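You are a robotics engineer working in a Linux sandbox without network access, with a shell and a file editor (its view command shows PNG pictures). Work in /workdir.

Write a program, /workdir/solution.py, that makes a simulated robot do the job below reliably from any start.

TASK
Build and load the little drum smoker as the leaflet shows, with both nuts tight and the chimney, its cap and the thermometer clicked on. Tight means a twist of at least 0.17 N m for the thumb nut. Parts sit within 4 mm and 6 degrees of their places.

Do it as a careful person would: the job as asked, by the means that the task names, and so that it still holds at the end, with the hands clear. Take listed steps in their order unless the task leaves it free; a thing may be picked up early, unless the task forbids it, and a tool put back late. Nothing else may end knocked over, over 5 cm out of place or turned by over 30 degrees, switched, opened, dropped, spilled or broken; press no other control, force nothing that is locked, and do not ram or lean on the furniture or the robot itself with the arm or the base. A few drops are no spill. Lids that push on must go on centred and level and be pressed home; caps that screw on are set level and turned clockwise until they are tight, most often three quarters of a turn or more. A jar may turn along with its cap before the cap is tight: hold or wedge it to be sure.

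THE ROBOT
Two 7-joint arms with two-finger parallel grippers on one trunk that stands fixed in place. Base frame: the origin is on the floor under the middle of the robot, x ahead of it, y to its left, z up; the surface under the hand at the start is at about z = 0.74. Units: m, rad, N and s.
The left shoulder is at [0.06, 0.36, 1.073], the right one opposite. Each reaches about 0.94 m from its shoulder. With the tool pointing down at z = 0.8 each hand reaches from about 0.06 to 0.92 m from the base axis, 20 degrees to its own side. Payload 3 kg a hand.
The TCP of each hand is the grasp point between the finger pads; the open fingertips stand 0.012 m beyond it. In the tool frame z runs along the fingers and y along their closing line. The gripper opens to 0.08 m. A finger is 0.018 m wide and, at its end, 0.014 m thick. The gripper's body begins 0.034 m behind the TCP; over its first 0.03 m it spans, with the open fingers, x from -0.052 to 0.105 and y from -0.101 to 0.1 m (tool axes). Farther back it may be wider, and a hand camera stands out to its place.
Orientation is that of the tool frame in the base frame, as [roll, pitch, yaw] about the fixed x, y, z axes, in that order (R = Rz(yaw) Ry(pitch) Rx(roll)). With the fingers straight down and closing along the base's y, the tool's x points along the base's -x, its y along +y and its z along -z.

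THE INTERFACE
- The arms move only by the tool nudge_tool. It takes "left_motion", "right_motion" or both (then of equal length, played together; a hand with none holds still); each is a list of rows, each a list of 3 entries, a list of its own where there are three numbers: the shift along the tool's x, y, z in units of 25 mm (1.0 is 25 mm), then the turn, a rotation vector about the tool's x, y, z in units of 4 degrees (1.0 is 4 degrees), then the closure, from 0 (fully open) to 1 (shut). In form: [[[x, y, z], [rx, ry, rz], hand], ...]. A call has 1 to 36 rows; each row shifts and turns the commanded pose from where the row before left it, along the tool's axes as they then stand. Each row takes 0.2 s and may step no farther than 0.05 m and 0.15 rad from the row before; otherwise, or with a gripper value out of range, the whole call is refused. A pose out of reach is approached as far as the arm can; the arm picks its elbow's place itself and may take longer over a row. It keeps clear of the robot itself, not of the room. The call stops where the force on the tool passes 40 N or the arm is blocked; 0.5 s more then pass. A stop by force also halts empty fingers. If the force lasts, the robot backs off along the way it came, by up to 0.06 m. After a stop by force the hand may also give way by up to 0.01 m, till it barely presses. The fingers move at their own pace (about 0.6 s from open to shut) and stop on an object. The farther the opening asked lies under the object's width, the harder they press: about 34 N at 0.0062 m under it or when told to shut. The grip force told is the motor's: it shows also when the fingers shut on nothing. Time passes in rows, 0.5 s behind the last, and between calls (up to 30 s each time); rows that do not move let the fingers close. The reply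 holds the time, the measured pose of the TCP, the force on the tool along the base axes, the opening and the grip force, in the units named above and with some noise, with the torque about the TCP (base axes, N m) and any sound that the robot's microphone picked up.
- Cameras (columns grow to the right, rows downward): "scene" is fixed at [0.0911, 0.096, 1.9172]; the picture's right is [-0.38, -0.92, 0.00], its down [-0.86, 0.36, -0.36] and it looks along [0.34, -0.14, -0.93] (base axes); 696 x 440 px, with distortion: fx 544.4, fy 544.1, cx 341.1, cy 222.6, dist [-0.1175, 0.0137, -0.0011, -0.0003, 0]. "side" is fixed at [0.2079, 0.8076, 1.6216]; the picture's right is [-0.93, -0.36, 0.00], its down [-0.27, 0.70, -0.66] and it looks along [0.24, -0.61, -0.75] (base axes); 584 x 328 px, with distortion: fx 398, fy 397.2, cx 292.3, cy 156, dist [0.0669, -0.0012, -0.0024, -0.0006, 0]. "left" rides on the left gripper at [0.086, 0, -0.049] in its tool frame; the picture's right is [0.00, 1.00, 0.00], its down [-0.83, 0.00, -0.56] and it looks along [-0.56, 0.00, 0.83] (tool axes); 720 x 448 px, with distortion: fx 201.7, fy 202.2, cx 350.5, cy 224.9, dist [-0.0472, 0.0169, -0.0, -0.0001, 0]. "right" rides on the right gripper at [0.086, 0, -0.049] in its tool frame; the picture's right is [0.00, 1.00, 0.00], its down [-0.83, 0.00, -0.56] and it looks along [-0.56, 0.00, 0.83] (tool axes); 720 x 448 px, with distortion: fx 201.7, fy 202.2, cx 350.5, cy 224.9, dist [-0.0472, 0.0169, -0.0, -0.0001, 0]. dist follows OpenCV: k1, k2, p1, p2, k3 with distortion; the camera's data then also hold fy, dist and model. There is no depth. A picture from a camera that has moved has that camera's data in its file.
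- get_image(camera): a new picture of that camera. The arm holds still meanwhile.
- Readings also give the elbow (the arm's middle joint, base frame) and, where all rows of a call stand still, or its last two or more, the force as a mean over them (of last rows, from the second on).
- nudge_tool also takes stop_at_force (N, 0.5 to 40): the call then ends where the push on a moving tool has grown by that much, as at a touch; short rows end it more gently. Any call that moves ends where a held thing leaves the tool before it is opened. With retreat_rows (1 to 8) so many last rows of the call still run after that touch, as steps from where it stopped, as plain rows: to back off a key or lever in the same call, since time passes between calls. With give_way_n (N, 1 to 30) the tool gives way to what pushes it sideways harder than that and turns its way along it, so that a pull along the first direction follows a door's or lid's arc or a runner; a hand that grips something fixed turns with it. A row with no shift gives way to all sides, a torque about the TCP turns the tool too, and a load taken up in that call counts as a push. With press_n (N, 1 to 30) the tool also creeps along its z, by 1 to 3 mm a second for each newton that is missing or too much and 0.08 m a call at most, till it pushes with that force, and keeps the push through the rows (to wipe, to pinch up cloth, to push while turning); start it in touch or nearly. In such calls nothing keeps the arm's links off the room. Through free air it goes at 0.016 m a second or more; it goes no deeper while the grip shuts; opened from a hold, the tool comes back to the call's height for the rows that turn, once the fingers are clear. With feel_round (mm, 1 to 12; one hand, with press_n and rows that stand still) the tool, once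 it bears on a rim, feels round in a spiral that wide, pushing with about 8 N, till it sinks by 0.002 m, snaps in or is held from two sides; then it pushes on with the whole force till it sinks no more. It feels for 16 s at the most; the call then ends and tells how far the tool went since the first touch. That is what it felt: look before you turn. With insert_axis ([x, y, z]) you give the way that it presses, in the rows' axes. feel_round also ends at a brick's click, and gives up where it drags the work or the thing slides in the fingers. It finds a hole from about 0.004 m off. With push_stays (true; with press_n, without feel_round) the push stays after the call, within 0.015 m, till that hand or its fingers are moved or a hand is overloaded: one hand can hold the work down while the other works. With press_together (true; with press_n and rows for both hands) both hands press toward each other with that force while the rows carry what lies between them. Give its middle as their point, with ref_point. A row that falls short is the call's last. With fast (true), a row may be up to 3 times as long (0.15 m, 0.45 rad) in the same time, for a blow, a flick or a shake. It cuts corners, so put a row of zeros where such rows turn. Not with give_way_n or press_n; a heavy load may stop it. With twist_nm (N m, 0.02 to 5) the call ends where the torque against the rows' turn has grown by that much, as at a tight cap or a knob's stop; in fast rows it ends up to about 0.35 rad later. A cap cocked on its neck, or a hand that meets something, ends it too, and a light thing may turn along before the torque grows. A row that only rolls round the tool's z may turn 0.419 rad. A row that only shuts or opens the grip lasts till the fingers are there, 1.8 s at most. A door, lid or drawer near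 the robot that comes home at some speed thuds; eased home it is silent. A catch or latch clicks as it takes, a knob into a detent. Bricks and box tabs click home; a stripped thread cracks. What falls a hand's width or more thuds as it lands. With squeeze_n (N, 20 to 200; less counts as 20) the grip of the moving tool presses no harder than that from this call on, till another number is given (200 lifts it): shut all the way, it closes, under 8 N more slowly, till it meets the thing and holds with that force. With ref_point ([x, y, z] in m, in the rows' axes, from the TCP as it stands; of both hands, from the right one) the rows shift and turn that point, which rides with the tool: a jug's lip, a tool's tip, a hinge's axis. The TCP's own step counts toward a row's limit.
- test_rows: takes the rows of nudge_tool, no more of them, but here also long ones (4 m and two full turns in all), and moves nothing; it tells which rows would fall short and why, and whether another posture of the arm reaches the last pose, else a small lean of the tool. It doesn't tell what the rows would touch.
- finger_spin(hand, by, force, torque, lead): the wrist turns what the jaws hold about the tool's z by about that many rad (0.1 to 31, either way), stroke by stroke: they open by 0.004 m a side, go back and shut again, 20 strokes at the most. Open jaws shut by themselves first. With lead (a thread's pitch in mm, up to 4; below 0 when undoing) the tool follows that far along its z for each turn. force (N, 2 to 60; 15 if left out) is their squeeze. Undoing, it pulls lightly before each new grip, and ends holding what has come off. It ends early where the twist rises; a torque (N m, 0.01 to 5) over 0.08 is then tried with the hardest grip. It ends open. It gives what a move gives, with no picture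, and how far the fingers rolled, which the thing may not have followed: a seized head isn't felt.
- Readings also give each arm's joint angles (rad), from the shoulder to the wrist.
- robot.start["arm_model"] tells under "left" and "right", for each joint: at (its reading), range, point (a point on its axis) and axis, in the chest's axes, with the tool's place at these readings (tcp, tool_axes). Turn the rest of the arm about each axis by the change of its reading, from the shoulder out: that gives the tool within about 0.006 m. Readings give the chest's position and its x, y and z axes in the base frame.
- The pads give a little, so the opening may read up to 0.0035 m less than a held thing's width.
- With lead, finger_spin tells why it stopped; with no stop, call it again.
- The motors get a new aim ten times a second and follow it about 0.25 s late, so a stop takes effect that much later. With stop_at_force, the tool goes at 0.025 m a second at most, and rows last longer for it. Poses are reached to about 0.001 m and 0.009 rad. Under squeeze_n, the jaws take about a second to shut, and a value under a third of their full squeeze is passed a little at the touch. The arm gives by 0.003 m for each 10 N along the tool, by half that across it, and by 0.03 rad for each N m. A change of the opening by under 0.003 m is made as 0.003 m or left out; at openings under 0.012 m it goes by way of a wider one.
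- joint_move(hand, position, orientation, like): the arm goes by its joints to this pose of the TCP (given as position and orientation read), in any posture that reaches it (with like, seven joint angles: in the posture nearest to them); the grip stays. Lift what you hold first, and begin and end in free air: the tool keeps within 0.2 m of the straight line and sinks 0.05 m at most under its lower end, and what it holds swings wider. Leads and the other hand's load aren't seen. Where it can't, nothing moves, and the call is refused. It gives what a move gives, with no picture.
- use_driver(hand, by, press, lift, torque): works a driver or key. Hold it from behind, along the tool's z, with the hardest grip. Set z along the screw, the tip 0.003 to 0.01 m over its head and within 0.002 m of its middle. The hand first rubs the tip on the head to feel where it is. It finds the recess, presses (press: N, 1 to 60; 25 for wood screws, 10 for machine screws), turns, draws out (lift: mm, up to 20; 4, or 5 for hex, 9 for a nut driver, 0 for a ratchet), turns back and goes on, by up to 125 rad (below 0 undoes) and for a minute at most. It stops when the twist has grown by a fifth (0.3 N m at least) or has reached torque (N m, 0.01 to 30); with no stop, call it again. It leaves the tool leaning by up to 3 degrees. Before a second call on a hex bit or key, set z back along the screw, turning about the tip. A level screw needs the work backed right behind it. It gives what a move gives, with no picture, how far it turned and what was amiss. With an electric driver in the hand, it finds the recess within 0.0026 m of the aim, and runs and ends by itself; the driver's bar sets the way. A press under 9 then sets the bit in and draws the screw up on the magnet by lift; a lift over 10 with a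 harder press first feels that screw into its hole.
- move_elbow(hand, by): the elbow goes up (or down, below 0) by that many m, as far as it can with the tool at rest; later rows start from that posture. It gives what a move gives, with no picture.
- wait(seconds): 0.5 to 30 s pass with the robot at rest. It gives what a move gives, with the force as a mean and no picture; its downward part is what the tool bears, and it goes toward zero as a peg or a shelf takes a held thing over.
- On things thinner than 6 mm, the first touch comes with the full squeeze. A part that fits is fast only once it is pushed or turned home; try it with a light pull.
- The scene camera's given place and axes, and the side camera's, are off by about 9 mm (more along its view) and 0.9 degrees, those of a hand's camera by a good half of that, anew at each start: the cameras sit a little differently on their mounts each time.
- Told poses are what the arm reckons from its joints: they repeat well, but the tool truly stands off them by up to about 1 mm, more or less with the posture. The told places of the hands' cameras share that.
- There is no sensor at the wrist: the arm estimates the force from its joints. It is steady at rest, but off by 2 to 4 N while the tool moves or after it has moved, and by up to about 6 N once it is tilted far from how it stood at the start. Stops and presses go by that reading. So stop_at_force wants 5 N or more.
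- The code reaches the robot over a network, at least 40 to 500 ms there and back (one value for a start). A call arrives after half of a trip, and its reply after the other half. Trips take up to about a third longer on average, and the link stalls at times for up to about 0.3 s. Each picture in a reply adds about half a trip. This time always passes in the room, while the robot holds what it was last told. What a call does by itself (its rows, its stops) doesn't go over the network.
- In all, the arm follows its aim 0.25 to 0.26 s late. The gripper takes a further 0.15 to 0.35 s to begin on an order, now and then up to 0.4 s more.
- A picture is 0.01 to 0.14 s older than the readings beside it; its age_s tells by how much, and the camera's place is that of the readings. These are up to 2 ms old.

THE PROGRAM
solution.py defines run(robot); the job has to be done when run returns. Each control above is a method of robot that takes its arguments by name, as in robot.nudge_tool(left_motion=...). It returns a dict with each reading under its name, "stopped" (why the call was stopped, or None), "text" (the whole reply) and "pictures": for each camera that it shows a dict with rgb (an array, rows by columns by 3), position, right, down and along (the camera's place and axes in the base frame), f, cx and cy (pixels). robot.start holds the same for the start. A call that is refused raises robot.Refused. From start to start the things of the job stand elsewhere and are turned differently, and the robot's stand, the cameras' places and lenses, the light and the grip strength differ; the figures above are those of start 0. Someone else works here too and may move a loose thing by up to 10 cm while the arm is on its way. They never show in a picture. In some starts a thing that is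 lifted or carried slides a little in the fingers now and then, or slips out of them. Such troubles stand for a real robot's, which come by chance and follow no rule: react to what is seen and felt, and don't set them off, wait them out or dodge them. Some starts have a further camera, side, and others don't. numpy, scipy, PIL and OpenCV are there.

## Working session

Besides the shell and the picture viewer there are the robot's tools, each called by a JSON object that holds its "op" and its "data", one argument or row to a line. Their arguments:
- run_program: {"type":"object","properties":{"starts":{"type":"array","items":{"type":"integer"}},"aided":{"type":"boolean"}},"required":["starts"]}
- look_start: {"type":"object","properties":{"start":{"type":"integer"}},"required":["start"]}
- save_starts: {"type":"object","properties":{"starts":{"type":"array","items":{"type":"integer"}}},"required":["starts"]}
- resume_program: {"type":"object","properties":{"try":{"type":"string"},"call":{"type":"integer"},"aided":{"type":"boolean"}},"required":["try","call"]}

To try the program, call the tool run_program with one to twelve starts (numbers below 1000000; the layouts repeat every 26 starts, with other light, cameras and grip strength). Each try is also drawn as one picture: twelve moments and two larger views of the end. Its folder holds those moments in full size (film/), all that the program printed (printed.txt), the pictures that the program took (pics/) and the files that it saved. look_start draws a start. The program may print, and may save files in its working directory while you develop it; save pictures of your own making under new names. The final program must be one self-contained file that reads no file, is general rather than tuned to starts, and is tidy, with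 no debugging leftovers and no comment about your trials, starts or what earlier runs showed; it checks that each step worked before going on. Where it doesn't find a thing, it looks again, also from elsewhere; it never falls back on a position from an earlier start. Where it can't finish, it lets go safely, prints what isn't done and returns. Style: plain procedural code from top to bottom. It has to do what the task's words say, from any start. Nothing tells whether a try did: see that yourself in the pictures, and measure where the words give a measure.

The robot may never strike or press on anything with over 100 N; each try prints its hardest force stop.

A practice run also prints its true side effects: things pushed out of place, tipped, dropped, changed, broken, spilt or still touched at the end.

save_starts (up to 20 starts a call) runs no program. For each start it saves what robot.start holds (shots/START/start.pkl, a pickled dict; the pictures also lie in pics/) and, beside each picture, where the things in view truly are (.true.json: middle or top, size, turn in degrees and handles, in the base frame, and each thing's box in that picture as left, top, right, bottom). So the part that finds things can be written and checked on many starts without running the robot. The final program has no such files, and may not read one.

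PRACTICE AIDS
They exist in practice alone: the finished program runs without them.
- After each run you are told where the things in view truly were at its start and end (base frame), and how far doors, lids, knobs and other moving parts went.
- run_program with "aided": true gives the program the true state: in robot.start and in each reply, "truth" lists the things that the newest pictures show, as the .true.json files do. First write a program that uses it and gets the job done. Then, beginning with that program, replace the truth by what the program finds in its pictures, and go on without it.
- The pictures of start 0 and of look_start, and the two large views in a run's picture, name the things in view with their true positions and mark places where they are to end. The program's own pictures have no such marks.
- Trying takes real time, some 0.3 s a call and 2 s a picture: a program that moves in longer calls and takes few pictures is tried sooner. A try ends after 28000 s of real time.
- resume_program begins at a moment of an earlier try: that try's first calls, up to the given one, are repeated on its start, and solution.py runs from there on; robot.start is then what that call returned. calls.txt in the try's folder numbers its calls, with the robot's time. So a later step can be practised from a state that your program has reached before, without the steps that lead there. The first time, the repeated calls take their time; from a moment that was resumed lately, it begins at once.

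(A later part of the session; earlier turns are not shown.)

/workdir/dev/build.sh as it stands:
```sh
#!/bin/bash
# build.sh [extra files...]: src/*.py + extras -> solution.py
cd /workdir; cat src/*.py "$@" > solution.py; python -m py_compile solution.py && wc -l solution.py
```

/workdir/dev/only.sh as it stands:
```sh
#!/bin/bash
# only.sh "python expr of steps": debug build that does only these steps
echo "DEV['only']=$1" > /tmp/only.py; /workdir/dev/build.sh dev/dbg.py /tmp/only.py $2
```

```bash
cd /workdir; cat src/i_survey.py src/j_steps.py; cat dev/dbg.py
```

```text
# ---------------------------------------------------------------- the survey, and looking again

LOOSE = dict(drum=1, lid=1, basket=1, rod=2, briquette=4, nut=2, cap=1, chunk=1, chimney=1, thermometer=1)
# Tool poses from the base: ahead, outward, up, yaw toward the outside, pitch.
TOUR = [(-70, 0, 190, 0, 0), (-50, 0, 210, 60, 0), (0, 80, 190, -80, 0), (20, 110, 230, 0, -20), (20, 270, 230, 0, -20),
        (0, 420, 230, -30, -20), (-190, 420, 230, 0, -20), (-190, 260, 230, 0, -20), (-190, 100, 230, 0, -20)]
TABLE_HEIGHT = 740


def tour(hand, place):
    """Pictures of the hand's half of the bench."""
    side, views = np.sign(SHOULDER[hand][1]), []
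    for ahead, out, up, yaw, pitch in TOUR:
        move(hand, pointing(place + (ahead, side * out, up), side * yaw, pitch), within=np.inf)
        views.append(look(hand))
    move(hand, PARK[hand], within=20)
    return views


def find_base():
    """Finds the base, calibrates both hand cameras on it, and returns it with pictures of the whole bench."""
    views = [make_view(hand, now['reading']['pictures'][hand]) for hand in HANDS]
    move('left', PARK['left'], within=20)
    for _ in range(3):
        base = best([slide(thing('base', pose(at, -90 * Z)), [view], [], grid(50, 4))
                     for view in views for at in grid(200, 100) + (600, 50, TABLE_HEIGHT + MAT_THICKNESS)])
        tours = {hand: tour(hand, base['pose'][:3, 3]) for hand in HANDS[::-1]}
        left, right = (calibrate(hand, tours[hand], [base])[0]['pose'] for hand in HANDS)
        base, views = thing('base', nudged(left, apart(left, right) / 2)), tours['left'][:2]
        if np.linalg.norm(apart(left, right)) < 4 and scan(base, views, [], np.zeros((1, 3)))[0] > 0.3:
            return base, tours['left'] + tours['right']
        mount.update(left=np.eye(4), right=np.eye(4))
    raise Trouble('the base was not found')


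def survey():
    """Fills the world with what stands on the bench, and returns the base."""
    base, views = find_base()
    world.append(base)
    base['home'], fixed['level'] = True, base['pose'][2, 3]
    fixed['mat'] = hunt('mat', base['pose'] @ shift(0, -73), views, 40)
    fixed['mat tint'] = np.median(tints(views, apply(fixed['mat']['pose'], grid(1, 0.1) * (350, 150, 0))), 0)
    for kind, guess, half, yaws in (('rack', shift(-205, -20), 40, [0]), ('block', shift(-205, -190), 6, [0]),
                                    ('leaflet', shift(30, 155, -7) @ spin(-30, X), 80, range(-18, 19, 3))):
        fixed[kind] = hunt(kind, base['pose'] @ guess, views, half, yaws)
        world.append(fixed[kind])
    for along in -60, -20, 20, 60:
        world.append(hunt('hanger', fixed['rack']['pose'] @ shift(0, along, 98) @ spin(90), views, 6))
    for kind, count in LOOSE.items():
        world.extend(part for part in find(kind, views, world, count)[:count] if part['support'] > 0.4)
    for rod in loose_parts('rod'):
        x, y, z = centre(rod)
        if z > mat_level() + 10:
            world.append(thing('rests', shift(x, y, mat_level()) @ spin(heading(rod['pose'][:3, 2]))))
    return base


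def loose_parts(kind):
    return [part for part in world if part['kind'] == kind and not part.get('home')]


def look_for(kind, place, guess=None):
    """Takes new pictures around the place, and adds the part of this kind that they show to the world."""
    views, found = views_of(np.r_[place[:2], mat_level() + 20]), []
    if guess:
        guess = slide(guess, views, world, grid(9, 3, (-6, -3, 0, 3, 6)))
        found.append(discounted(fit(guess, views, world, (5, 5, 5, 8, 8, 8))))
    if not found or found[0]['support'] < SURE:
        found += find(kind, views, world, 1, place, 200)
    if found and best(found)['support'] > 0.4:
        world.append({**best(found), 'doubtful': False, 'looked at': True})


def orient_chimney(part):
    """Sees which end of the chimney is its top: that one is bevelled outside, the foot inside."""
    axis = heading(part['pose'][:3, 2]) if 45 < lean(part['pose']) < 135 else 90
    views = views_of(centre(part), 48, 12, (axis, axis + 180))
    ends = [dict(part, pose=part['pose'] @ turn) for turn in (np.eye(4), END_OVER_END)]
    seen = best([settle(slide(end, views, obstacles(part), grid(3, 1)), views, obstacles(part)) for end in ends])
    part.update(seen if seen['support'] > 0.35 else {'doubtful': True}, oriented=seen['support'] > 0.35)


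def at_hand(kind):
    """The loose parts of this kind, after another look at all that is in doubt or missing."""
    for part in [part for part in world if part.get('doubtful')]:
        forget(part)
        look_for(part['kind'], centre(part), part)
    for x, y in (0, -120), (250, 0), (-280, -40), (330, -150), (480, 80), (-480, 0), (100, 170):
        if not loose_parts(kind):
            look_for(kind, apply(fixed['mat']['pose'], (x, y, 0)))
    if not loose_parts(kind):
        raise Trouble(f'no {kind} was found')
    for part in loose_parts(kind):
        if kind == 'chimney' and not part.get('oriented'):
            orient_chimney(part)
            if not part['oriented']:
                raise Trouble('the chimney is not where it was')
    return loose_parts(kind)


# ---------------------------------------------------------------- the steps

CLICKING = 'thermometer', 'chimney', 'cap'
# The tool's poses on a nut, from the foot of its stud with x pointing inward; the best centred come first.
NUT_HOLDS = [pointing((x, 0, z), 0, pitch) for x, z, pitch in (
    (-2, 20.5, 19), (-3, 21.5, 16.5), (-3, 25.5, 19), (-4, 25.5, 16), (-5, 22, 14), (-5, 25.5, 15), (-6, 25.5, 14.5))]
NUT_OPENING = 33
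FREE_THREAD = 2020


def push_on_top(hand, part):
    """Presses a part home with the fingertips."""
    top = apply(part['pose'], Z * part['cloud'][:, 2].max())
    T = pointing(top + 12 * Z, wrist_yaw(hand, tool(hand)))
    opening[hand] = 10 if part['kind'] == 'chimney' else 0
    travel(hand, raised(T, 20))
    feel(hand, T)
    press_home(hand)
    move(hand, raised(T, 50), within=20)


def install(kind, host, offset, *way_in):
    """Fits a loose part of this kind at the offset on the host, coming by the steps of way_in; returns it."""
    shunned = []
    for _ in range(8):
        try:
            part, (hand, grip, T, leave), direct = choose(at_hand(kind), host['pose'] @ offset, shunned)
            shunned.append((hand, T))
            take(hand, part, grip, T)
            place = leave @ inv(grip['tool'])
            if not direct:
                set_down(hand, place @ inv(loads[hand]['pose']))
                continue
            sounds.clear()
            within = way_in[-1][2] - 4.5 if kind in CLICKING else 3
            height = lower(hand, host, inv(host['pose']) @ place, way_in, within)
            if kind in CLICKING:
                press_home(hand)
            if kind == 'chimney' and not clicked() and height < 2:
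                loads[hand]['pose'] = loads[hand]['pose'] @ END_OVER_END
                raise Trouble('the chimney is upside down')
            part = release(hand)
            part['pose'] = host['pose'] @ offset
            if kind in CLICKING and not clicked():
                push_on_top(hand, part)
                if not clicked():
                    part['doubtful'] = True
                    raise Trouble(f'the {kind} did not click')
            confirm(hand, part)
            part['home'] = True
            return part
        except Trouble as trouble:
            print(f'Trying again: {trouble}.')
            let_go()
    raise Trouble(f'the {kind} could not be fitted')


def stud(hand, drum):
    return drum['pose'] @ spin(180 * (hand == 'right')) @ shift(-116, 0, 3.3)


def nut_hold(foot, swing):
    """The first hold that keeps the hand off the drum and the rack through this swing, and the room it leaves."""
    others = [part for part in world if part['kind'] != 'nut']
    rooms = [min(clearance(foot @ spin(yaw) @ hold, NUT_OPENING, others) for yaw in np.linspace(-swing, swing, 9))
             for hold in NUT_HOLDS]
    k = np.argmax(np.minimum(rooms, 2.2))
    return NUT_HOLDS[k], rooms[k]


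def sweeps(feet, swing, length):
    """For each hand the poses of one clockwise stroke of length rows, and its angle: twice the swing, if that fits."""
    holds = {hand: nut_hold(foot, swing) for hand, foot in feet.items()}
    if swing > 12 and min(room for _, room in holds.values()) < 1.5:
        return sweeps(feet, swing - 6, length)
    yaws = np.linspace(swing, -swing, length + 1)
    return {hand: [feet[hand] @ spin(yaw) @ holds[hand][0] for yaw in yaws] for hand in feet}, 2 * swing


def strokes(sweep, count):
    """The hands turn their nuts together: count times they open, swing back, shut and swing on."""
    motion = {}
    for hand, turning in sweep.items():
        last, motion[hand + '_motion'] = tool(hand), []
        for _ in range(count):
            back = [nudged(last, share * apart(last, turning[0])) for share in (0, 1 / 3, 2 / 3, 1, 1)]
            for opening[hand], poses in (NUT_OPENING, back), (0, turning):
                motion[hand + '_motion'] += rows(hand, poses, poses[0])
            last = turning[-1]
    if call('nudge_tool', fast=True, **motion)['stopped']:
        raise Trouble('a hand was stopped at its nut')
    if any(abs(gap(hand) - GRIPS['nut'][0]['width']) > 2 for hand in sweep):
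        raise Trouble('the jaws missed a nut')


def run_down(feet, swing, thread):
    """Turns the nuts by quick strokes for as far as thread['left'] allows, and counts that down."""
    sweep, stroke = sweeps(feet, swing, 3)
    while thread['left'] >= stroke:
        count = min(4, thread['left'] // stroke)
        thread['left'] -= count * stroke
        strokes(sweep, count)


def twist(hand, foot):
    """The torque in N m about the stud that the arm reckons."""
    lever = (tool(hand) - foot)[:3, 3] / 1000
    return now['reading'][hand + '_torque'][2] + np.cross(lever, now['reading'][hand + '_wrist_force'])[2]


def open_off_nuts(feet):
    """Opens the jaws; returns for each hand the twist that it bore till then."""
    loaded = {hand: twist(hand, foot) for hand, foot in feet.items()}
    opening.update({hand: NUT_OPENING for hand in feet})
    call('nudge_tool', **{hand + '_motion': rows(hand, [tool(hand)]) for hand in feet})
    return {hand: loaded[hand] - twist(hand, foot) for hand, foot in feet.items()}


def reach_nuts(drum):
    """Brings each hand down round the nut on its side; returns the feet of the studs."""
    for hand in HANDS:
        if np.linalg.norm((tool(hand) - stud(hand, drum))[:2, 3]) > 60:
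            park(hand)
    hold, feet = NUT_HOLDS[-1], {}
    for hand in HANDS:
        opening[hand] = NUT_OPENING + 4
        travel(hand, raised(stud(hand, drum) @ hold, 45))
        follow(drum, [look(hand)])
        feet[hand] = stud(hand, drum)
        if feel(hand, raised(feet[hand] @ hold, 30), feet[hand] @ hold, step=4, force=7):
            raise Trouble('the fingers met something beside a nut')
    return feet


def is_tight(twists):
    """Whether the nut has stood against eight long strokes in a row, in each of which the pads slid on it."""
    return len(twists) >= 8 and min(np.mean(twists[-8:-4]), np.mean(twists[-4:])) > 0.07


def tighten(drum, nuts):
    """Screws both nuts down, one with each hand, and turns on till they hold against the full grip."""
    twists, thread = {hand: [] for hand in HANDS}, dict(left=FREE_THREAD)
    for _ in range(4):
        try:
            feet = reach_nuts(drum)
            run_down(feet, 36, thread)
            for _ in range(28):
                slack = [hand for hand in HANDS if len(twists[hand]) == 0 or np.mean(twists[hand][-3:]) < 0.04 and len(twists[hand]) >= 3]
                if slack:
                    run_down({hand: feet[hand] for hand in slack}, 16, dict(left=200))
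                    twists.update({hand: [] for hand in slack})
                loose = {hand: feet[hand] for hand in HANDS if not is_tight(twists[hand])}
                if loose:
                    strokes(sweeps(loose, 8, 20)[0], 1)
                    for hand, torque in open_off_nuts(loose).items():
                        twists[hand].append(torque)
        except Trouble as trouble:
            print(f'Trying again: {trouble}.')
        for hand in HANDS:
            opening[hand] = NUT_OPENING + 4
            play(hand, [raised(tool(hand), height) for height in (0, 10, 25, 45)])
        if all(is_tight(twists[hand]) for hand in HANDS):
            for hand, nut in zip(HANDS, nuts):
                nut['pose'] = stud(hand, drum)
            return
    raise Trouble('the nuts did not come tight')


def build(to_do):
    """Works through the leaflet, and strikes each step off the list once it is done."""
    base = survey()
    basket = install('basket', base, shift(z=28), (0, 0, 45))
    to_do.remove('basket')
    install('chunk', basket, shift(z=3), (0, 0, 10))
    for x, y in PEGS:
        install('briquette', basket, shift(x, y, 3), (0, 0, 20))
    to_do.remove('fuel')
    drum = install('drum', base, shift(z=70.3), (0, 0, 19))
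    to_do.remove('drum')
    tighten(drum, [install('nut', drum, shift(x, 0, 9.5), (0, 0, 9)) for x in (-116, 116)])
    to_do.remove('nuts')
    for y in 24, -24:
        install('rod', drum, shift(0, y, 102) @ LYING, (0, -0.4 * y, 25), (0, -0.4 * y, 11), (0, 0, 11))
    to_do.remove('rods')
    for x in 42, 14, -14, -42:
        install('hanger', drum, shift(x, 0, 107.3), (0, 0, 90))
    to_do.remove('sausages')
    lid = install('lid', drum, shift(z=111.2), (0, 0, 12))
    to_do.remove('lid')
    install('thermometer', lid, shift(-46, 0, 39), (0, 0, 21))
    to_do.remove('thermometer')
    chimney = install('chimney', lid, shift(45, 0, 38), (0, 0, 12.5))
    to_do.remove('chimney')
    install('cap', chimney, shift(z=38.3), (0, 0, 12.5))
    to_do.remove('cap')


def run(robot):
    now.update(robot=robot, reading=robot.start)
    to_do = ['basket', 'fuel', 'drum', 'nuts', 'rods', 'sausages', 'lid', 'thermometer', 'chimney', 'cap']
    try:
        build(to_do)
    except Trouble as trouble:
        print(f'Stopped because {trouble}. Not done: {", ".join(to_do)}.')
    else:
        print('The smoker is built and loaded.')
    try:
        let_go()
        for hand in HANDS if 'mat' in fixed else ():
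            park(hand)
    except Trouble as trouble:
        print(f'The hands are not parked: {trouble}.')


# ---------------------------------------------------------------- dev
import pickle, time, os, sys, traceback, builtins
np.set_printoptions(precision=1, suppress=True, linewidth=200)
DEV = dict(n=0, log=None, done=[], skip=0, stop=99, S=np.eye(4), t0=time.time(), path=None, pics=[])
def log(*a):
    if DEV['log'] is None: DEV['log'] = open('log.txt', 'w')
    builtins.print(*a, file=DEV['log'], flush=True)
def print(*a): builtins.print(*a); log('!!', *a)
class Spy:
    def __init__(s, r): s.r = r; s.start = r.start; s.Refused = r.Refused
    def __getattr__(s, name):
        def f(**k):
            t0 = time.time()
            try: out = getattr(s.r, name)(**k)
            except s.Refused as e: log('REFUSED', name, e); raise
            DEV['n'] += 1
            if 'truth' in out: DEV['truth'] = out['truth']
            if name == 'test_rows':
                if any('fall short' in x for x in out): log(DEV['n'], 'test', out['text'][:170])
                return out
            if name == 'get_image': log(DEV['n'], 'pic', k['camera']); return out
            known = ('clock', 'chest', 'left_', 'right_', 'pictures', 'text', 'stopped', 'truth', 'left joints allow', 'right joints allow')
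            extra = {a: b for a, b in out.items() if not a.startswith(known)}
            opts = {a: b for a, b in k.items() if 'motion' not in a and a not in ('insert_axis', 'position', 'orientation', 'like')}
            now['reading'] = out
            for h in [h for h in HANDS if h + '_motion' in k or k.get('hand') == h]:
                T = tool(h)
                log(DEV['n'], 't%.0f/%.0f' % (out['clock'], time.time() - t0), h[0], name[:5], len(k.get(h + '_motion', [])), opts or '', apply(inv(DEV['S']), T[:3, 3]), 'y%.0f l%.1f' % (wrist_yaw(h, T), 180 - lean(T)),
                    'F', np.array(out[h + '_wrist_force']), 'Mz%.2f' % out[h + '_torque'][2], 'gap %.1f/%.0f' % (gap(h), out[h + '_finger_force']), 'q3 %.1f' % out[h + '_joint angles'][2], out['stopped'] or '', extra or '')
            return out
        return f
STATE = 'bias opening mount fixed world loads'.split()
def slim(x):
    if isinstance(x, dict) and 'cloud' in x: return {k: v for k, v in x.items() if k not in ('cloud', 'solids', 'middle', 'radius')}
    return x
def save(name):
    st = {k: globals()[k] for k in STATE}
    idx = [next((i for i, p in enumerate(world) if p is d), None) for d in DEV['done']]
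    for k, i in enumerate(idx):
        if i is not None: world[i]['step'] = k
    st['world'] = [slim(p) for p in world]; st['fixed'] = {k: slim(v) for k, v in fixed.items()}
    pickle.dump((st, DEV['n'], len(idx), DEV['S'], DEV['start']), open(f'state_{name}.pkl', 'wb')); log('## saved', name, 'at call', DEV['n'], 'real %.0f' % (time.time() - DEV['t0']), 'cpu %.0f' % time.process_time())
def restore(path):
    st, DEV['n'], DEV['skip'], DEV['S'], DEV['start'] = pickle.load(open(path, 'rb'))
    fat = lambda x: {**MODELS[x['kind']], **x} if isinstance(x, dict) else x
    st['world'] = [fat(p) for p in st['world']]; st['fixed'] = {k: fat(v) for k, v in st['fixed'].items()}
    for k, v in st.items():
        globals()[k].clear(); (globals()[k].extend if isinstance(v, list) else globals()[k].update)(v)
def true_near(part):
    c = centre(part); ts = [t for t in DEV.get('truth', []) if part['kind'] == t['name'].split()[-1].replace('bowl', 'base').replace('chunk', 'chunk')]
    if not ts: return ''
    t = min(ts, key=lambda t: np.linalg.norm(np.array(t['centre']) * 1000 - c))
    return 'T%s tilt %s yaw %s' % (np.array(t['centre']) * 1000 - c, t['tilt'], t['yaw'])
def show(part): return '%s %s l%.1f y%.1f s%.2f %s' % (part['kind'], apply(inv(DEV['S']), part['pose'][:3, 3]), lean(part['pose']), heading(part['pose'][:3, 0]), part.get('support', 0), true_near(part))
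class Enough(Exception): pass
def wrap_step(name):
    f = globals()[name]
    def g(*a, **k):
        i = len(DEV['done'])
        if i < DEV['skip']:
            out = next((p for p in world if p.get('step') == i), None); DEV['done'].append(out); return out
        if i > DEV['stop']: raise Enough
        if i and i not in DEV.get('only', [i]): DEV['done'].append(None); return None
        log('==', i, name, a[0] if a and isinstance(a[0], str) else '')
        out = f(*a, **k); DEV['done'].append(out)
        if name == 'survey':
            DEV['S'] = out['pose'].copy(); log(out['pose'][:3, 3], {h: apart(np.eye(4), mount[h]) for h in HANDS})
            for p in world: log('  ', show(p))
        save('%02d' % i); return out
    globals()[name] = g
for _n in 'survey', 'install', 'tighten': wrap_step(_n)
_track, _open, _choose, _orient, _look_for, _lower, _run, _look, _hold = track, open_off_nuts, choose, orient_chimney, look_for, lower, run, look, nut_hold
def track(part, views, others, shifts, leeway, guesses=(), margin=0.08):
    out = _track(part, views, others, shifts, leeway, guesses, margin); who = sys._getframe(1).f_code.co_name
    inhand = who == 'measure_load'
    pickle.dump((who, slim(part), [slim(o) for o in others], shifts, leeway, [slim(g) for g in guesses], margin, [(v['n'], v['gap'], v['tool'], v['hand']) for v in views], dict(mount), slim(out)), open('tracks.pkl', 'ab'))
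    log('  ', who, apart(part['pose'], out['pose']), show(dict(out, pose=tool(views[0]['hand']) @ out['pose']) if inhand else out)); return out
def look(hand):
    v = _look(hand); DEV['pics'].append(DEV['n']); v['n'] = len(DEV['pics']); return v
def open_off_nuts(h):
    out = _open(h); log('   twist', {k[0]: round(float(v), 2) for k, v in out.items()}); return out
def nut_hold(foot, ch):
    out = _hold(foot, ch); key = (tuple(out[0][:3, 3]), ch, round(foot[1, 3]))
    if key not in DEV: DEV[key] = 1; log('   hold', out[0][:3, 3], ch, 'room %.1f' % out[1])
    return out
def nuts_true(): return [(np.array(t['centre']) * 1000, t['yaw']) for t in DEV.get('truth', []) if 'nut' in t['name']]
_strokes, _follow = strokes, follow
def strokes(*a):
    try: _strokes(*a)
    finally: log('   nuts', *nuts_true())
def follow(host, *a):
    T = host['pose']; _follow(host, *a)
    if np.linalg.norm(apart(T, host['pose'])) > 4: log('   HOST MOVED', apart(T, host['pose']), show(host))
def choose(*a):
    t = time.process_time(); out = _choose(*a); hand, grip, T, leave = out[1]; grip = grip['tool']
    log('   plan', show(out[0]), '' if out[2] else 'STOPOVER', hand, grip[:3, 3], 'pitch %.0f' % (180 - lean(grip)), 'cpu %.1f' % (time.process_time() - t)); return out
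def orient_chimney(part):
    _orient(part); log('   oriented', show(part), part['pose'][:3, 2])
def look_for(kind, *a):
    _look_for(kind, *a); log('   look_for', kind, [show(p) for p in loose_parts(kind)])
def lower(*a):
    out = _lower(*a); log('   lowered %.1f' % out); return out
def run(robot):
    DEV['start'] = {k: v for k, v in robot.start.items() if 'joint' in k}; DEV['truth'] = robot.start.get('truth', [])
    if DEV['path']: restore(DEV['path'])
    spy = Spy(robot); spy.start = dict(robot.start)
    spy.start.update(DEV['start'])
    try: _run(spy)
    except Enough: log('enough')
    log('real %.0f' % (time.time() - DEV['t0']), 'cpu %.0f' % time.process_time())
```

```bash
cd /workdir; cat src/d_see.py src/e_calib.py src/f_find.py
```

```text
# ---------------------------------------------------------------- pictures

CONTRAST = np.array([(0.5, 2, 0), (0.5, -2, -2), (0.5, 0, 2)])
mount = dict(left=np.eye(4), right=np.eye(4))
fixed = {}


def make_view(hand, picture):
    told = shift(*np.multiply(picture['position'], 1000))
    told[:3, :3] = Rotation.from_matrix(np.c_[picture['right'], picture['down'], picture['along']]).as_matrix()
    view = dict(hand=hand, tool=told @ inv(CAMERA), gap=gap(hand), image=np.float32(picture['rgb']),
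                focal=np.array([picture['f'], picture['fy']]), centre=np.array([picture['cx'], picture['cy']]),
                dist=picture['dist'][:4])
    view.update(grain=grain(view['image']), masks={})
    bias[hand] = apart(told_tool(hand), view['tool'])
    return view


def look(hand):
    return make_view(hand, now['robot'].get_image(camera=hand)['pictures'][hand])


def grain(image):
    """For each pixel the direction of its edge, as the cosine and sine of twice its angle; weak edges count less."""
    smooth = cv2.GaussianBlur(np.sqrt(image + 6), (0, 0), 0.8)
    gx, gy = (cv2.Sobel(smooth, -1, *order) for order in ((1, 0), (0, 1)))
    xx, yy, xy = (product.sum(2) for product in (gx * gx, gy * gy, gx * gy))
    return np.dstack([xx - yy, 2 * xy]) / (xx + yy + 4 * np.median(xx + yy) + 6)[..., None]


def tint(colours):
    logs = np.log(colours + 12)
    return np.concatenate([logs[..., [0, 2]] - logs[..., [1]], logs.mean(-1, keepdims=True)], -1)


def likeness(colour, tints, slack=(0.16, 0.18, 0.55)):
    return np.exp(-(((tints - fixed['mat tint'] - colour) / slack) ** 2).sum(-1))


def mask(view, colour):
    """How like this colour each pixel is, in light or shade."""
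    if colour not in view['masks']:
        tints = tint(cv2.GaussianBlur(view['image'], (0, 0), 0.7))
        view['masks'][colour] = np.float32(likeness(colour, tints, (0.13, 0.16, 1.1)))
    return view['masks'][colour]


def camera(view):
    return view['tool'] @ mount[view['hand']] @ CAMERA


def project(view, points):
    x, y, z = np.moveaxis(apply(inv(camera(view)), points), -1, 0)
    x, y = np.clip([x, y] / np.maximum(z, 1e-3), -2.5, 2.5)
    k1, k2, p1, p2 = view['dist']
    r = x * x + y * y
    scale = 1 + k1 * r + k2 * r * r + 2 * (p1 * y + p2 * x)
    return np.stack([x * scale + p2 * r, y * scale + p1 * r], -1) * view['focal'] + view['centre']


def sample(image, pixels):
    pixels = np.float32(pixels)
    flat = pixels.reshape(-1, 2)
    padded = np.resize(flat, (len(flat) // 1000 + 1, 1000, 2))
    values = cv2.remap(image, padded, None, cv2.INTER_LINEAR)
    return values.reshape(padded.size // 2, -1)[:len(flat)].reshape(*pixels.shape[:-1], -1)


def in_picture(view, pixels):
    return ((pixels > 4) & (pixels < np.array(view['image'].shape[1::-1]) - 5)).all(-1)


def in_sight(view, points, things):
    """Which points the camera sees past its own hand and the things."""
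    eye = camera(view)[:3, 3]
    seen = in_picture(view, project(view, points))
    rays, lengths = unit(eye - points), np.linalg.norm(eye - points, axis=1)
    for other in [dict(jaws(round(view['gap'])), pose=view['tool'])] + things:
        near = seen & (np.linalg.norm(np.cross(centre(other) - points, rays), axis=1) < other['radius'])
        if near.any():
            T = inv(other['pose'])
            seen[near] = first_hit(other['solids'], apply(T, points[near]), rays[near] @ T[:3, :3].T)[0] > lengths[near]
    return seen


def seen_edges(part, view, others, spacing=3.0):
    """The part's edges that show in the view, about spacing pixels apart: points, tangents, outline marks."""
    eye = apply(inv(part['pose']), camera(view)[:3, 3])
    step = max(spacing * np.linalg.norm(eye) / view['focal'][0], part['radius'] / 25)
    points, tangents, outline = edges(part['solids'], eye, step)
    seen = in_sight(view, apply(part['pose'], points), others + [part])
    return points[seen], tangents[seen], outline[seen]


def normals(view, points, tangents):
    pixels = project(view, points)
    along = unit(project(view, points + 0.1 * tangents) - pixels)
    return pixels, along[..., ::-1] * (-1, 1)


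def edge_support(view, points, tangents, shifts):
    """For each shift of the points, how well the picture's edges run along them, as a sum over the points."""
    across = normals(view, points, tangents)[1]
    wanted = np.c_[across[:, 0] ** 2 - across[:, 1] ** 2, 2 * across.prod(1)]
    return (sample(view['grain'], project(view, points + shifts[:, None])) * wanted).sum((1, 2))


def colour_support(view, points, tangents, shifts, middle, colour):
    """For each shift of an outline, how much more the colour shows just inside it than just outside, as a sum."""
    pixels, across = normals(view, points, tangents)
    out = 2 * across * np.sign((across * (pixels - project(view, middle))).sum(1, keepdims=True))
    pixels = project(view, points + shifts[:, None])
    return (sample(mask(view, colour), pixels - out) - sample(mask(view, colour), pixels + out)).sum((1, 2))


def edge_offsets(view, points, tangents, reach):
    """Rows for a least-squares fit: pixels per mm of each point, pixels to the nearest edge, and a weight."""
    pixels, across = normals(view, points, tangents)
    offsets = np.arange(-reach - 1.5, reach + 1.6, 0.5)
    line = pixels[:, None] + offsets[:, None] * across[:, None]
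    colours = sum(sample(view['image'], line + side * across[:, None, ::-1] * (-1, 1)) for side in (-1.2, 0, 1.2)) / 3
    colours = colours @ CONTRAST
    slope = np.linalg.norm(colours[:, 4:] - colours[:, :-4] + colours[:, 3:-1] - colours[:, 1:-3], axis=2) / 3
    before, here, after, offsets = slope[:, :-2], slope[:, 1:-1], slope[:, 2:], offsets[3:-3]
    merit = ((here >= after) & (here > before)) * np.sqrt(here) * np.exp(-1.5 * (offsets / reach) ** 2)
    best = np.arange(len(points)), merit.argmax(1)
    found = offsets[best[1]] + ((before - after) / np.minimum(before - 2 * here + after, -1e-6))[best].clip(-2, 2) / 4
    rates = np.stack([((project(view, points + 0.01 * e) - pixels) * across).sum(1) * 100 for e in (X, Y, Z)], 1)
    return rates, found, (merit[best] > 0) * np.clip(here[best] / 15, 0, 1) ** 2


def pose_rates(rates, points, T):
    """Pixels per step of the pose T that carries the points."""
    return np.c_[rates, np.radians(np.cross(points - T[:3, 3], rates))]


def robust_step(rates, offsets, weights, reach, drift, leeway):
    """The step that best explains the offsets, while drift plus step stays within about leeway."""
    step, stiffness = np.zeros(len(drift)), 2 / np.square(leeway)
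    for _ in range(5):
        trust = weights / (1 + (3 * (offsets - rates @ step) / reach) ** 2) ** 2
        step = np.linalg.solve(rates.T @ (rates * trust[:, None]) + np.diag(stiffness),
                               rates.T @ (trust * offsets) - stiffness * drift)
    return step


def grid(half, step, heights=(0,)):
    line = np.arange(-half, half + step / 2, step)
    return np.stack(np.meshgrid(line, line, heights), -1).reshape(-1, 3)


def scan(part, views, others, shifts):
    """The share of the part's edges that the views bear out, for each shift of the part."""
    total, count = np.zeros(len(shifts)), 15
    for view in views:
        points, tangents, outline = seen_edges(part, view, others, 5)
        points, tangents = apply(part['pose'], points), tangents @ part['pose'][:3, :3].T
        count += len(points)
        if len(points):
            total += edge_support(view, points, tangents, shifts)
        if outline.any() and part['kind'] in COLOURS:
            total += 0.7 * colour_support(view, points[outline], tangents[outline], shifts, centre(part),
                                          COLOURS[part['kind']])
    return total / count


def slide(part, views, others, shifts):
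    """The part, moved by the shift that the views bear out best."""
    support = scan(part, views, others, shifts)
    return dict(part, pose=shift(*shifts[support.argmax()]) @ part['pose'], support=support.max())


def fit(part, views, others, leeway, reaches=(4, 3, 2, 1.5)):
    """The part, moved so that its edges lie on those in the views; leeway is in mm and degrees."""
    T = part['pose']
    for reach in reaches:
        found = []
        for view in views:
            points, tangents, _ = seen_edges(dict(part, pose=T), view, others)
            if len(points):
                points = apply(T, points)
                rates, offsets, weights = edge_offsets(view, points, tangents @ T[:3, :3].T, reach)
                found.append((pose_rates(rates, points, T), offsets, weights))
        if found:
            T = nudged(T, robust_step(*map(np.concatenate, zip(*found)), reach, apart(part['pose'], T), leeway))
    part = dict(part, pose=T)
    return dict(part, support=scan(part, views, others, np.zeros((1, 3)))[0])


def best(parts):
    return max(parts, key=lambda part: part['support'])


def track(part, views, others, shifts, leeway, guesses=(), margin=0.08):
    """The part near its expected pose, unless it matches better by the margin after a shift of it or of a guess."""
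    kept = fit(part, views, others, np.minimum(leeway, 0.4), (2, 1.5))
    moved = best([slide(start, views, others, shifts) for start in [part, *guesses]])
    moved = fit(moved, views, others, leeway, (3, 2, 1.5))
    return moved if moved['support'] > kept['support'] + margin else kept


# ---------------------------------------------------------------- where the hand cameras truly sit

def fingertip_edges(width):
    """Points and tangents of the edges that the open fingertips show to their camera, in the tool's axes."""
    lines = np.array([[(10.3, 2, 8.2), (10.3, 11.6, 8.2)], [(10.3, 8.2, -4.6), (10.3, 8.2, 6.2)],
                      [(10.3, 13.1, -4.6), (10.3, 13.1, 6.2)], [(-6.5, 1.5, -6.6), (-6.5, 5.8, -6.6)],
                      [(-4.5, 7.3, -6.6), (8.3, 7.3, -6.6)]]) + Y * width / 2
    starts, ends = np.vstack([lines, lines * (1, -1, 1)]).transpose(1, 0, 2)
    points = np.linspace(starts, ends, 8).reshape(-1, 3)
    return points, np.tile(unit(ends - starts), (8, 1))


def mount_rates(rates, points, view):
    """Pixels per step of the camera's mount."""
    world = -pose_rates(rates, points, view['tool'] @ mount[view['hand']])
    return world @ np.kron(np.eye(2), view['tool'][:3, :3])


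def calibrate(hand, views, parts):
    """Sets the camera's mount so that the fingertips and the parts look right in all views; returns the parts."""
    blend = np.mean([view['image'] for view in views], 0)
    fingers = dict(views[0], tool=np.eye(4), image=blend, grain=grain(blend))
    tips, tip_tangents = fingertip_edges(np.mean([view['gap'] for view in views]))
    if np.allclose(mount[hand], np.eye(4)):
        shifts = grid(14, 1, np.arange(-14, 15))
        mount[hand] = shift(*-shifts[edge_support(fingers, tips, tip_tangents, shifts).argmax()])
        parts = [slide(part, views[:3], [], grid(21, 3, np.arange(-21, 22, 3))) for part in parts]
    first = [part['pose'] for part in parts]
    leeway = np.r_[10, 10, 10, 1, 1, 1, np.tile((20, 20, 20, 1, 1, 5), len(parts))]
    for reach in 4, 3, 3, 2, 2, 1.5:
        rates, offsets, weights = edge_offsets(fingers, tips, tip_tangents, reach)
        found = [(np.c_[mount_rates(rates, tips, fingers), np.zeros((len(tips), 6 * len(parts)))], offsets, 3 * weights)]
        for view in views:
            for k, part in enumerate(parts):
                points, tangents, _ = seen_edges(part, view, parts[:k] + parts[k + 1:])
                if len(points):
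                    points = apply(part['pose'], points)
                    rates, offsets, weights = edge_offsets(view, points, tangents @ part['pose'][:3, :3].T, reach)
                    own = np.kron(np.eye(len(parts))[k], pose_rates(rates, points, part['pose']))
                    found.append((np.c_[mount_rates(rates, points, view), own], offsets, weights))
        drift = np.concatenate([apart(np.eye(4), mount[hand])] + [apart(T, p['pose']) for T, p in zip(first, parts)])
        steps = robust_step(*map(np.concatenate, zip(*found)), reach, drift, leeway).reshape(-1, 6)
        mount[hand] = nudged(mount[hand], steps[0])
        parts = [dict(part, pose=nudged(part['pose'], step)) for part, step in zip(parts, steps[1:])]
    return parts


# ---------------------------------------------------------------- finding things

# Per kind: the heights and the radius of the patch that shows it, the tilts it can rest at, its period in yaw.
LOOKS = dict(drum=((10,), 60, (0, 8), 180), lid=((20,), 60, (0, 7), 360), basket=((5,), 50, (0, 7), 90),
             briquette=((10,), 10, (0, 90), 0), chunk=((10,), 8, (0, 90), 0), chimney=((12, 42), 9, (90, 0), 0),
             nut=((12,), 7, (0, 90, 180), 0), cap=((8,), 10, (0, 180), 0), rod=((12,), 3, (90,), 0),
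             thermometer=((31, 15), 10, (0, 57, 90, 180), 0), hanger=((10,), 9, (93,), 0))
SURE = 0.55
world = []


def obstacles(*but):
    return [part for part in world if not any(part is other for other in but)]


def mat_level():
    return fixed['level']


def ground(points, margin=0):
    """The height of the mat or the table under the points; margin widens the mat."""
    on_mat = (np.abs(apply(inv(fixed['mat']['pose']), points)[..., :2]) < SHAPES['mat'][0]['high'][:2] + margin).all(-1)
    return mat_level() - MAT_THICKNESS * ~on_mat


def behind_leaflet(points, margin):
    x, y, _ = apply(inv(fixed['leaflet']['pose']), points).T
    return (np.abs(x) < 204 + 5 * margin) & (y > -margin)


def best_views(views, place, others, count=5):
    """The nearest views that show this place."""
    probes = place + grid(10, 10)
    ranked = sorted(views, key=lambda view: np.linalg.norm(camera(view)[:3, 3] - place))
    return [view for view in ranked if in_sight(view, probes, others).mean() > 0.4][:count]


def tints(views, points, others=()):
    """The colour at each point, as the median over the views; a point inside a part shows that part from all sides."""
    layers = []
    for view in views:
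        rays = unit(points - camera(view)[:3, 3])
        useful = in_sight(view, points, list(others)) & (rays[:, 2] < -0.6)
        if others:
            useful &= in_sight(view, points + 90 * rays, [fixed['leaflet']])
        layers.append(np.where(useful[:, None], tint(sample(view['image'], project(view, points))), 9))
    layers = np.sort(layers, 0)
    middle = np.maximum((layers < 9).sum(0) - 1, 0)[None]
    return (np.take_along_axis(layers, middle // 2, 0) + np.take_along_axis(layers, -(-middle // 2), 0))[0] / 2


def patches(kind, views, others, around, half, count):
    """Places near around where something unknown shows; those with this kind's colour come first."""
    heights, radius = LOOKS[kind][:2]
    step = 4 if radius < 20 else 10
    places = grid(half, step) + (*around[:2], mat_level())
    x, y, _ = apply(inv(fixed['mat']['pose']), places).T
    free = (np.abs(x) < 660) & (y > -205) & (y < 300)
    taken = np.vstack([apply(other['pose'], other['cloud']) for other in others
                       if other['kind'] not in ('leaflet', 'block', 'rests')])
    free[free] = KDTree(taken[:, :2]).query(places[free, :2], distance_upper_bound=5)[0] > 5
    merits = []
    for height in heights:
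        merit = 1.0 * (free & ~behind_leaflet(places + height * Z, 12))
        for hiding in [], others:
            if (merit > 0.1).any():
                seen = tints(views, places[merit > 0.1] + height * Z, hiding)
                plain = likeness((0, 0, 0), seen, (0.12, 0.16, 0.45)) + likeness(WOOD, seen, (0.2, 0.2, 0.9))
                merit[merit > 0.1] = likeness(COLOURS[kind], seen) + 0.3 * (plain < 0.4) * (seen[:, 0] < 9)
        merits.append(ndimage.gaussian_filter(merit.reshape(-1, int(len(merit) ** 0.5)), radius / step / 1.5))
    merit, found = np.max(merits, 0).ravel(), []
    while len(found) < count and merit.max() > 0.1:
        found.append(places[merit.argmax()] + heights[0] * Z)
        merit[np.linalg.norm((places - found[-1])[:, :2], axis=1) < radius + 14] = 0
    return found


def resting(kind, place, tilt, yaw):
    """The part as it would rest on the mat with its middle over this place."""
    T = spin(yaw) @ spin(tilt, Y)
    x, y, _ = place - apply(T, MODELS[kind]['middle'])
    return thing(kind, shift(x, y, mat_level() - apply(T, MODELS[kind]['cloud'])[:, 2].min()) @ T)


def turn_to_match(part, views, others, period):
    """The part, turned about its axis to where its ears, pegs or sockets show."""
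    body, details = dict(part, solids=part['solids'][:1]), dict(part, solids=part['solids'][1:])
    yaws = np.arange(0, period, 250 / part['radius'])
    support = [scan(dict(details, pose=part['pose'] @ spin(yaw)), views, others + [body], np.zeros((1, 3))) for yaw in yaws]
    return dict(part, pose=part['pose'] @ spin(yaws[np.argmax(support)]))


def identify(kind, place, views, others):
    """The best match for a part of this kind near the place."""
    radius, tilts, period = LOOKS[kind][1:]
    views = best_views(views, place, others)
    if period:
        shifts = grid(40, 4, (0, -6, -MAT_THICKNESS))
        bodies = [dict(resting(kind, place, tilt, yaw), solids=SHAPES[kind][:1])
                  for tilt in tilts for yaw in range(0, 360, 45 if tilt else 360)]
        body = fit(best([slide(body, views, others, shifts) for body in bodies]), views, others, (5, 5, 5, 4, 4, 0.01))
        part = turn_to_match(thing(kind, body['pose']), views, others, period)
        return fit(part, views, others, (5, 5, 5, 3, 3, 5))
    levels = np.arange(ground(place, -15), ground(place, 15) + 1, 4) - mat_level()
    shifts = grid(12, 3, np.r_[levels, {'thermometer': [6], 'rod': [9.5]}.get(kind, [])])
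    along = {'rod': (-50, -25, 0, 25, 50), 'hanger': (-10, 15, 40)}.get(kind, (0,))
    span = 180 if kind in ('briquette', 'chunk', 'chimney', 'rod') else 360
    if len(levels) > 1 and span == 180 and kind != 'rod':
        tilts += (70, 110)
    matches = []
    for tilt in tilts:
        yaws = np.arange(0, span, 15 if tilt % 180 else span) + heading(fixed['mat']['pose'][:3, 0])
        starts = [resting(kind, place, tilt, yaw) for yaw in yaws]
        part = best([slide(start, views, others, np.vstack([shifts + start['pose'][:3, 2] * d for d in along]))
                     for start in starts])
        matches.append(settle(part, views, others))
        if matches[-1]['support'] > 0.62:
            break
    return best(matches)


def play_at_rest(part, rise):
    """The leeway for fitting a part that rests on a level surface, whose height is known to within rise."""
    period = LOOKS[part['kind']][-1]
    at_edge = ground(centre(part), -20) != ground(centre(part), 20)
    tilt = 5 if at_edge else 1 if period else 0.3
    return 5, 5, 2 if at_edge else rise, tilt, tilt, 10 if period or 20 < lean(part['pose']) < 160 else 0.01


def settle(part, views, others):
    return fit(part, views, others, play_at_rest(part, 2), (3, 2, 2, 1.5))


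def discounted(part):
    """The match, trusted less where the leaflet's drawings may have made it."""
    points = apply(part['pose'], part['cloud'])
    return dict(part, support=part['support'] - 0.12 * behind_leaflet(points, 25).any() - behind_leaflet(points, -3).any())


def find(kind, views, others, count=1, around=None, half=680):
    """Up to count parts of this kind that show in the views."""
    around = fixed['mat']['pose'][:3, 3] if around is None else around
    found = []
    for place in patches(kind, views, others, around, half, count + 9):
        sure = [part for part in found if part['support'] > SURE]
        if all(distance(part['solids'], apply(inv(part['pose']), [place])) > 16 for part in sure):
            found.append(discounted(identify(kind, place, views, others + sure)))
            if sum(part['support'] > SURE for part in found) == count:
                break
    return sorted(found, key=lambda part: -part['support'])


def hunt(kind, guess, views, half, yaws=(0,)):
    """The fixture of this kind, looked for within half of the guessed pose."""
    if kind != 'mat':
        views = best_views(views, apply(guess, MODELS[kind]['middle']), [], 4)
    tile = min(half, 40)
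    starts = [thing(kind, nudged(guess, np.r_[at, yaw * Z])) for at in grid(half - tile, 2 * tile) for yaw in yaws]
    part = best([slide(part, views, obstacles(), grid(tile, min(4, tile / 3))) for part in starts])
    return fit(part, views, obstacles(), (20, 20, 2, 0.3, 0.3, 5))
```

```bash
cd /workdir; cat dev/common.py; dev/only.sh "{7,17,18,19,20}"; ls runs | tail -5; nproc
```

```text
import sys,glob,pickle,json,time,os
for f in sorted(glob.glob('/workdir/src/*.py')): exec(compile('\n'*0+open(f).read(),f,'exec'))
from PIL import Image, ImageDraw
np.set_printoptions(precision=2,suppress=True,linewidth=170)
def start_views(s):
    st=pickle.load(open(f'/workdir/shots/{s}/start.pkl','rb')); now['reading']=st
    return [make_view(h,st['pictures'][h]) for h in HANDS]
def truth(s):
    out={}
    for f in glob.glob(f'/workdir/shots/{s%26}/pics/*.true.json'):
        for t in json.load(open(f))['things']: out[t['name'],tuple(t['centre'])]=t
    return list(out.values())
def true_base(s):
    h=[t['centre'] for t in truth(s) if 'hanger' in t['name']]; return np.mean(h,0)[:2]*1000+[20,-205] if len(h)==4 else np.full(2,np.nan)
def overlay(items,out,size=380,cols=4,full=False):
    tiles=[]
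    for v,parts,*label in items:
        U=[]; mount[v['hand']]=v.get('mount',mount[v['hand']])
        for p in parts:
            P,_,O=seen_edges(p,v,[q for q in parts if q is not p]); U.append(project(v,apply(p['pose'],P)))
        u=np.vstack(U)
        if len(u)<3 and not full: continue
        if full: c=np.array([360,224]); k=size/720; wh=(size,int(448*k)); r=np.array([360,224])
        else: c=(u.min(0)+u.max(0))/2; r=max((u.max(0)-u.min(0)).max()/2+8,20); k=size/(2*r); wh=(size,size); r=np.array([r,r])
        im=cv2.warpAffine(np.uint8(v['image']),np.array([[-k,0,k*(c[0]+r[0])],[0,-k,k*(c[1]+r[1])]]),wh,flags=cv2.INTER_CUBIC)
        im=(255*(im/255.)**0.75).astype(np.uint8)
        for i,uu in enumerate(U):
            for p in uu: cv2.circle(im,tuple(np.round(k*(c+r-p)*8).astype(int).tolist()),7,[(0,255,255),(255,0,255),(60,120,255)][i%3],-1,cv2.LINE_AA,3)
        if label: cv2.putText(im,str(label[0]),(3,14),0,0.45,(255,255,0),1,cv2.LINE_AA)
        tiles.append(im)
    while len(tiles)%cols: tiles.append(np.zeros_like(tiles[0]))
    Image.fromarray(np.vstack([np.hstack(tiles[i:i+cols]) for i in range(0,len(tiles),cols)])).save(out)
def load_view(f,g=80.):
    c=json.load(open(f[:-4]+'.json')); c['rgb']=np.array(Image.open(f).convert('RGB')); h='left' if 'left' in os.path.basename(f) else 'right'
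    now['reading']={h+'_finger_gap':g/1000,h+'_position':[0,0,0],h+'_orientation':[0,0,0]}; v=make_view(h,c); v['file']=f; return v
def run_views(run):
    return [load_view(f) for f in sorted(glob.glob(f'/workdir/runs/{run}/pics/*.png')) if not os.path.basename(f).startswith('000') and ('left' in f or 'right' in f)]
SURV=[0,2,3,5,7,9,11,12,13,17,21,24]
def log(*a): print(*a)
def restore(path):
    st, n = pickle.load(open(path, 'rb'))
    for k, v in st.items():
        globals()[k].clear(); (globals()[k].extend if isinstance(v, list) else globals()[k].update)(v)
def load_tracks(run):
    d=glob.glob(f'/workdir/runs/{run}*')[0]; out=[]; f=open(d+'/tracks.pkl','rb')
    pics=sorted(p for p in glob.glob(d+'/pics/*.png') if not os.path.basename(p).startswith('000') and ('left' in p or 'right' in p))
    fat=lambda x:{**MODELS[x['kind']],**x} if isinstance(x,dict) else x
    st=pickle.load(open(sorted(glob.glob(d+'/state_*.pkl'))[0],'rb'))[0] if glob.glob(d+'/state_*.pkl') else None
    if st: fixed.update({k:fat(v) for k,v in st['fixed'].items()})
    while True:
        try: who,part,others,shifts,leeway,guesses,margin,vs,m,res=pickle.load(f)
        except EOFError: return out
        out.append(dict(who=who,part=fat(part),others=[fat(o) for o in others],shifts=shifts,leeway=leeway,guesses=[fat(g) for g in guesses],margin=margin,mount=m,res=fat(res),vs=[(pics[n-1],g,T,h) for n,g,T,h in vs]))
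def views_for(t):
    mount.update(t['mount']); return [dict(load_view(f,g),tool=T) for f,g,T,h in t['vs']]
def load_state(run,k):
    st=pickle.load(open(glob.glob(f'/workdir/runs/{run}*')[0]+'/state_%02d.pkl'%k,'rb'))[0]; fat=lambda x:{**MODELS[x['kind']],**x} if isinstance(x,dict) else x
    world[:]=[fat(p) for p in st['world']]; fixed.update({k:fat(v) for k,v in st['fixed'].items()}); mount.update(st['mount'])
1633 solution.py
023_start0
024_start0
025_start0
026_start0
027_start0
2
```

{"op": "run_program", "data": {
  "starts": [0],
  "aided": true
}}

```text
start 0: the program ran to its end; ended at 284 s after 114 calls; force stops 0; side effects: none; picture: runs/028_start0/film.png
truly, at the start (base frame, m): charcoal basket middle [0.438, -0.307, 0.762], turned 93.0 degrees; briquette middle [0.725, -0.139, 0.769], turned -84.0 degrees; briquette middle [0.665, -0.139, 0.769], turned -124.0 degrees; briquette middle [0.551, -0.165, 0.769], turned -143.0 degrees; briquette middle [0.39, -0.141, 0.769], turned -10.0 degrees; hickory chunk middle [0.456, -0.203, 0.771], turned -74.0 degrees; smoker drum middle [0.505, 0.456, 0.812], turned -4.0 degrees; hanging rod middle [0.411, 0.12, 0.767], turned -90.0 degrees; hanging rod middle [0.466, 0.12, 0.767], turned -90.0 degrees; sausage hanger middle [0.537, 0.26, 0.817], turned 0.0 degrees; sausage hanger middle [0.577, 0.26, 0.817], turned 0.0 degrees; sausage hanger middle [0.617, 0.26, 0.817], turned 0.0 degrees; sausage hanger middle [0.657, 0.26, 0.817], turned 0.0 degrees; smoker lid middle [0.707, -0.313, 0.785], turned -146.0 degrees; thumb nut middle [0.373, 0.0, 0.763], turned 140.0 degrees; thumb nut middle [0.472, -0.005, 0.763], turned -90.0 degrees
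truly, at the end (base frame, m): charcoal basket middle [0.438, -0.307, 0.762], turned 93.0 degrees; briquette middle [0.725, -0.139, 0.769], turned -84.0 degrees; briquette middle [0.665, -0.139, 0.769], turned -124.0 degrees; briquette middle [0.551, -0.165, 0.769], turned -143.0 degrees; briquette middle [0.39, -0.141, 0.769], turned -10.0 degrees; hickory chunk middle [0.456, -0.203, 0.771], turned -74.0 degrees; smoker drum middle [0.617, 0.054, 0.882], turned -90.0 degrees; hanging rod middle [0.411, 0.12, 0.767], turned -90.0 degrees; hanging rod middle [0.466, 0.12, 0.767], turned -90.0 degrees; sausage hanger middle [0.537, 0.26, 0.817], turned 0.0 degrees; sausage hanger middle [0.577, 0.26, 0.817], turned 0.0 degrees; sausage hanger middle [0.617, 0.26, 0.817], turned 0.0 degrees; sausage hanger middle [0.657, 0.26, 0.817], turned 0.0 degrees; smoker lid middle [0.618, 0.053, 0.967], turned -90.0 degrees; thumb nut middle [0.373, 0.0, 0.763], turned 140.0 degrees; thumb nut middle [0.472, -0.005, 0.763], turned -90.0 degrees
The smoker is built and loaded.
```

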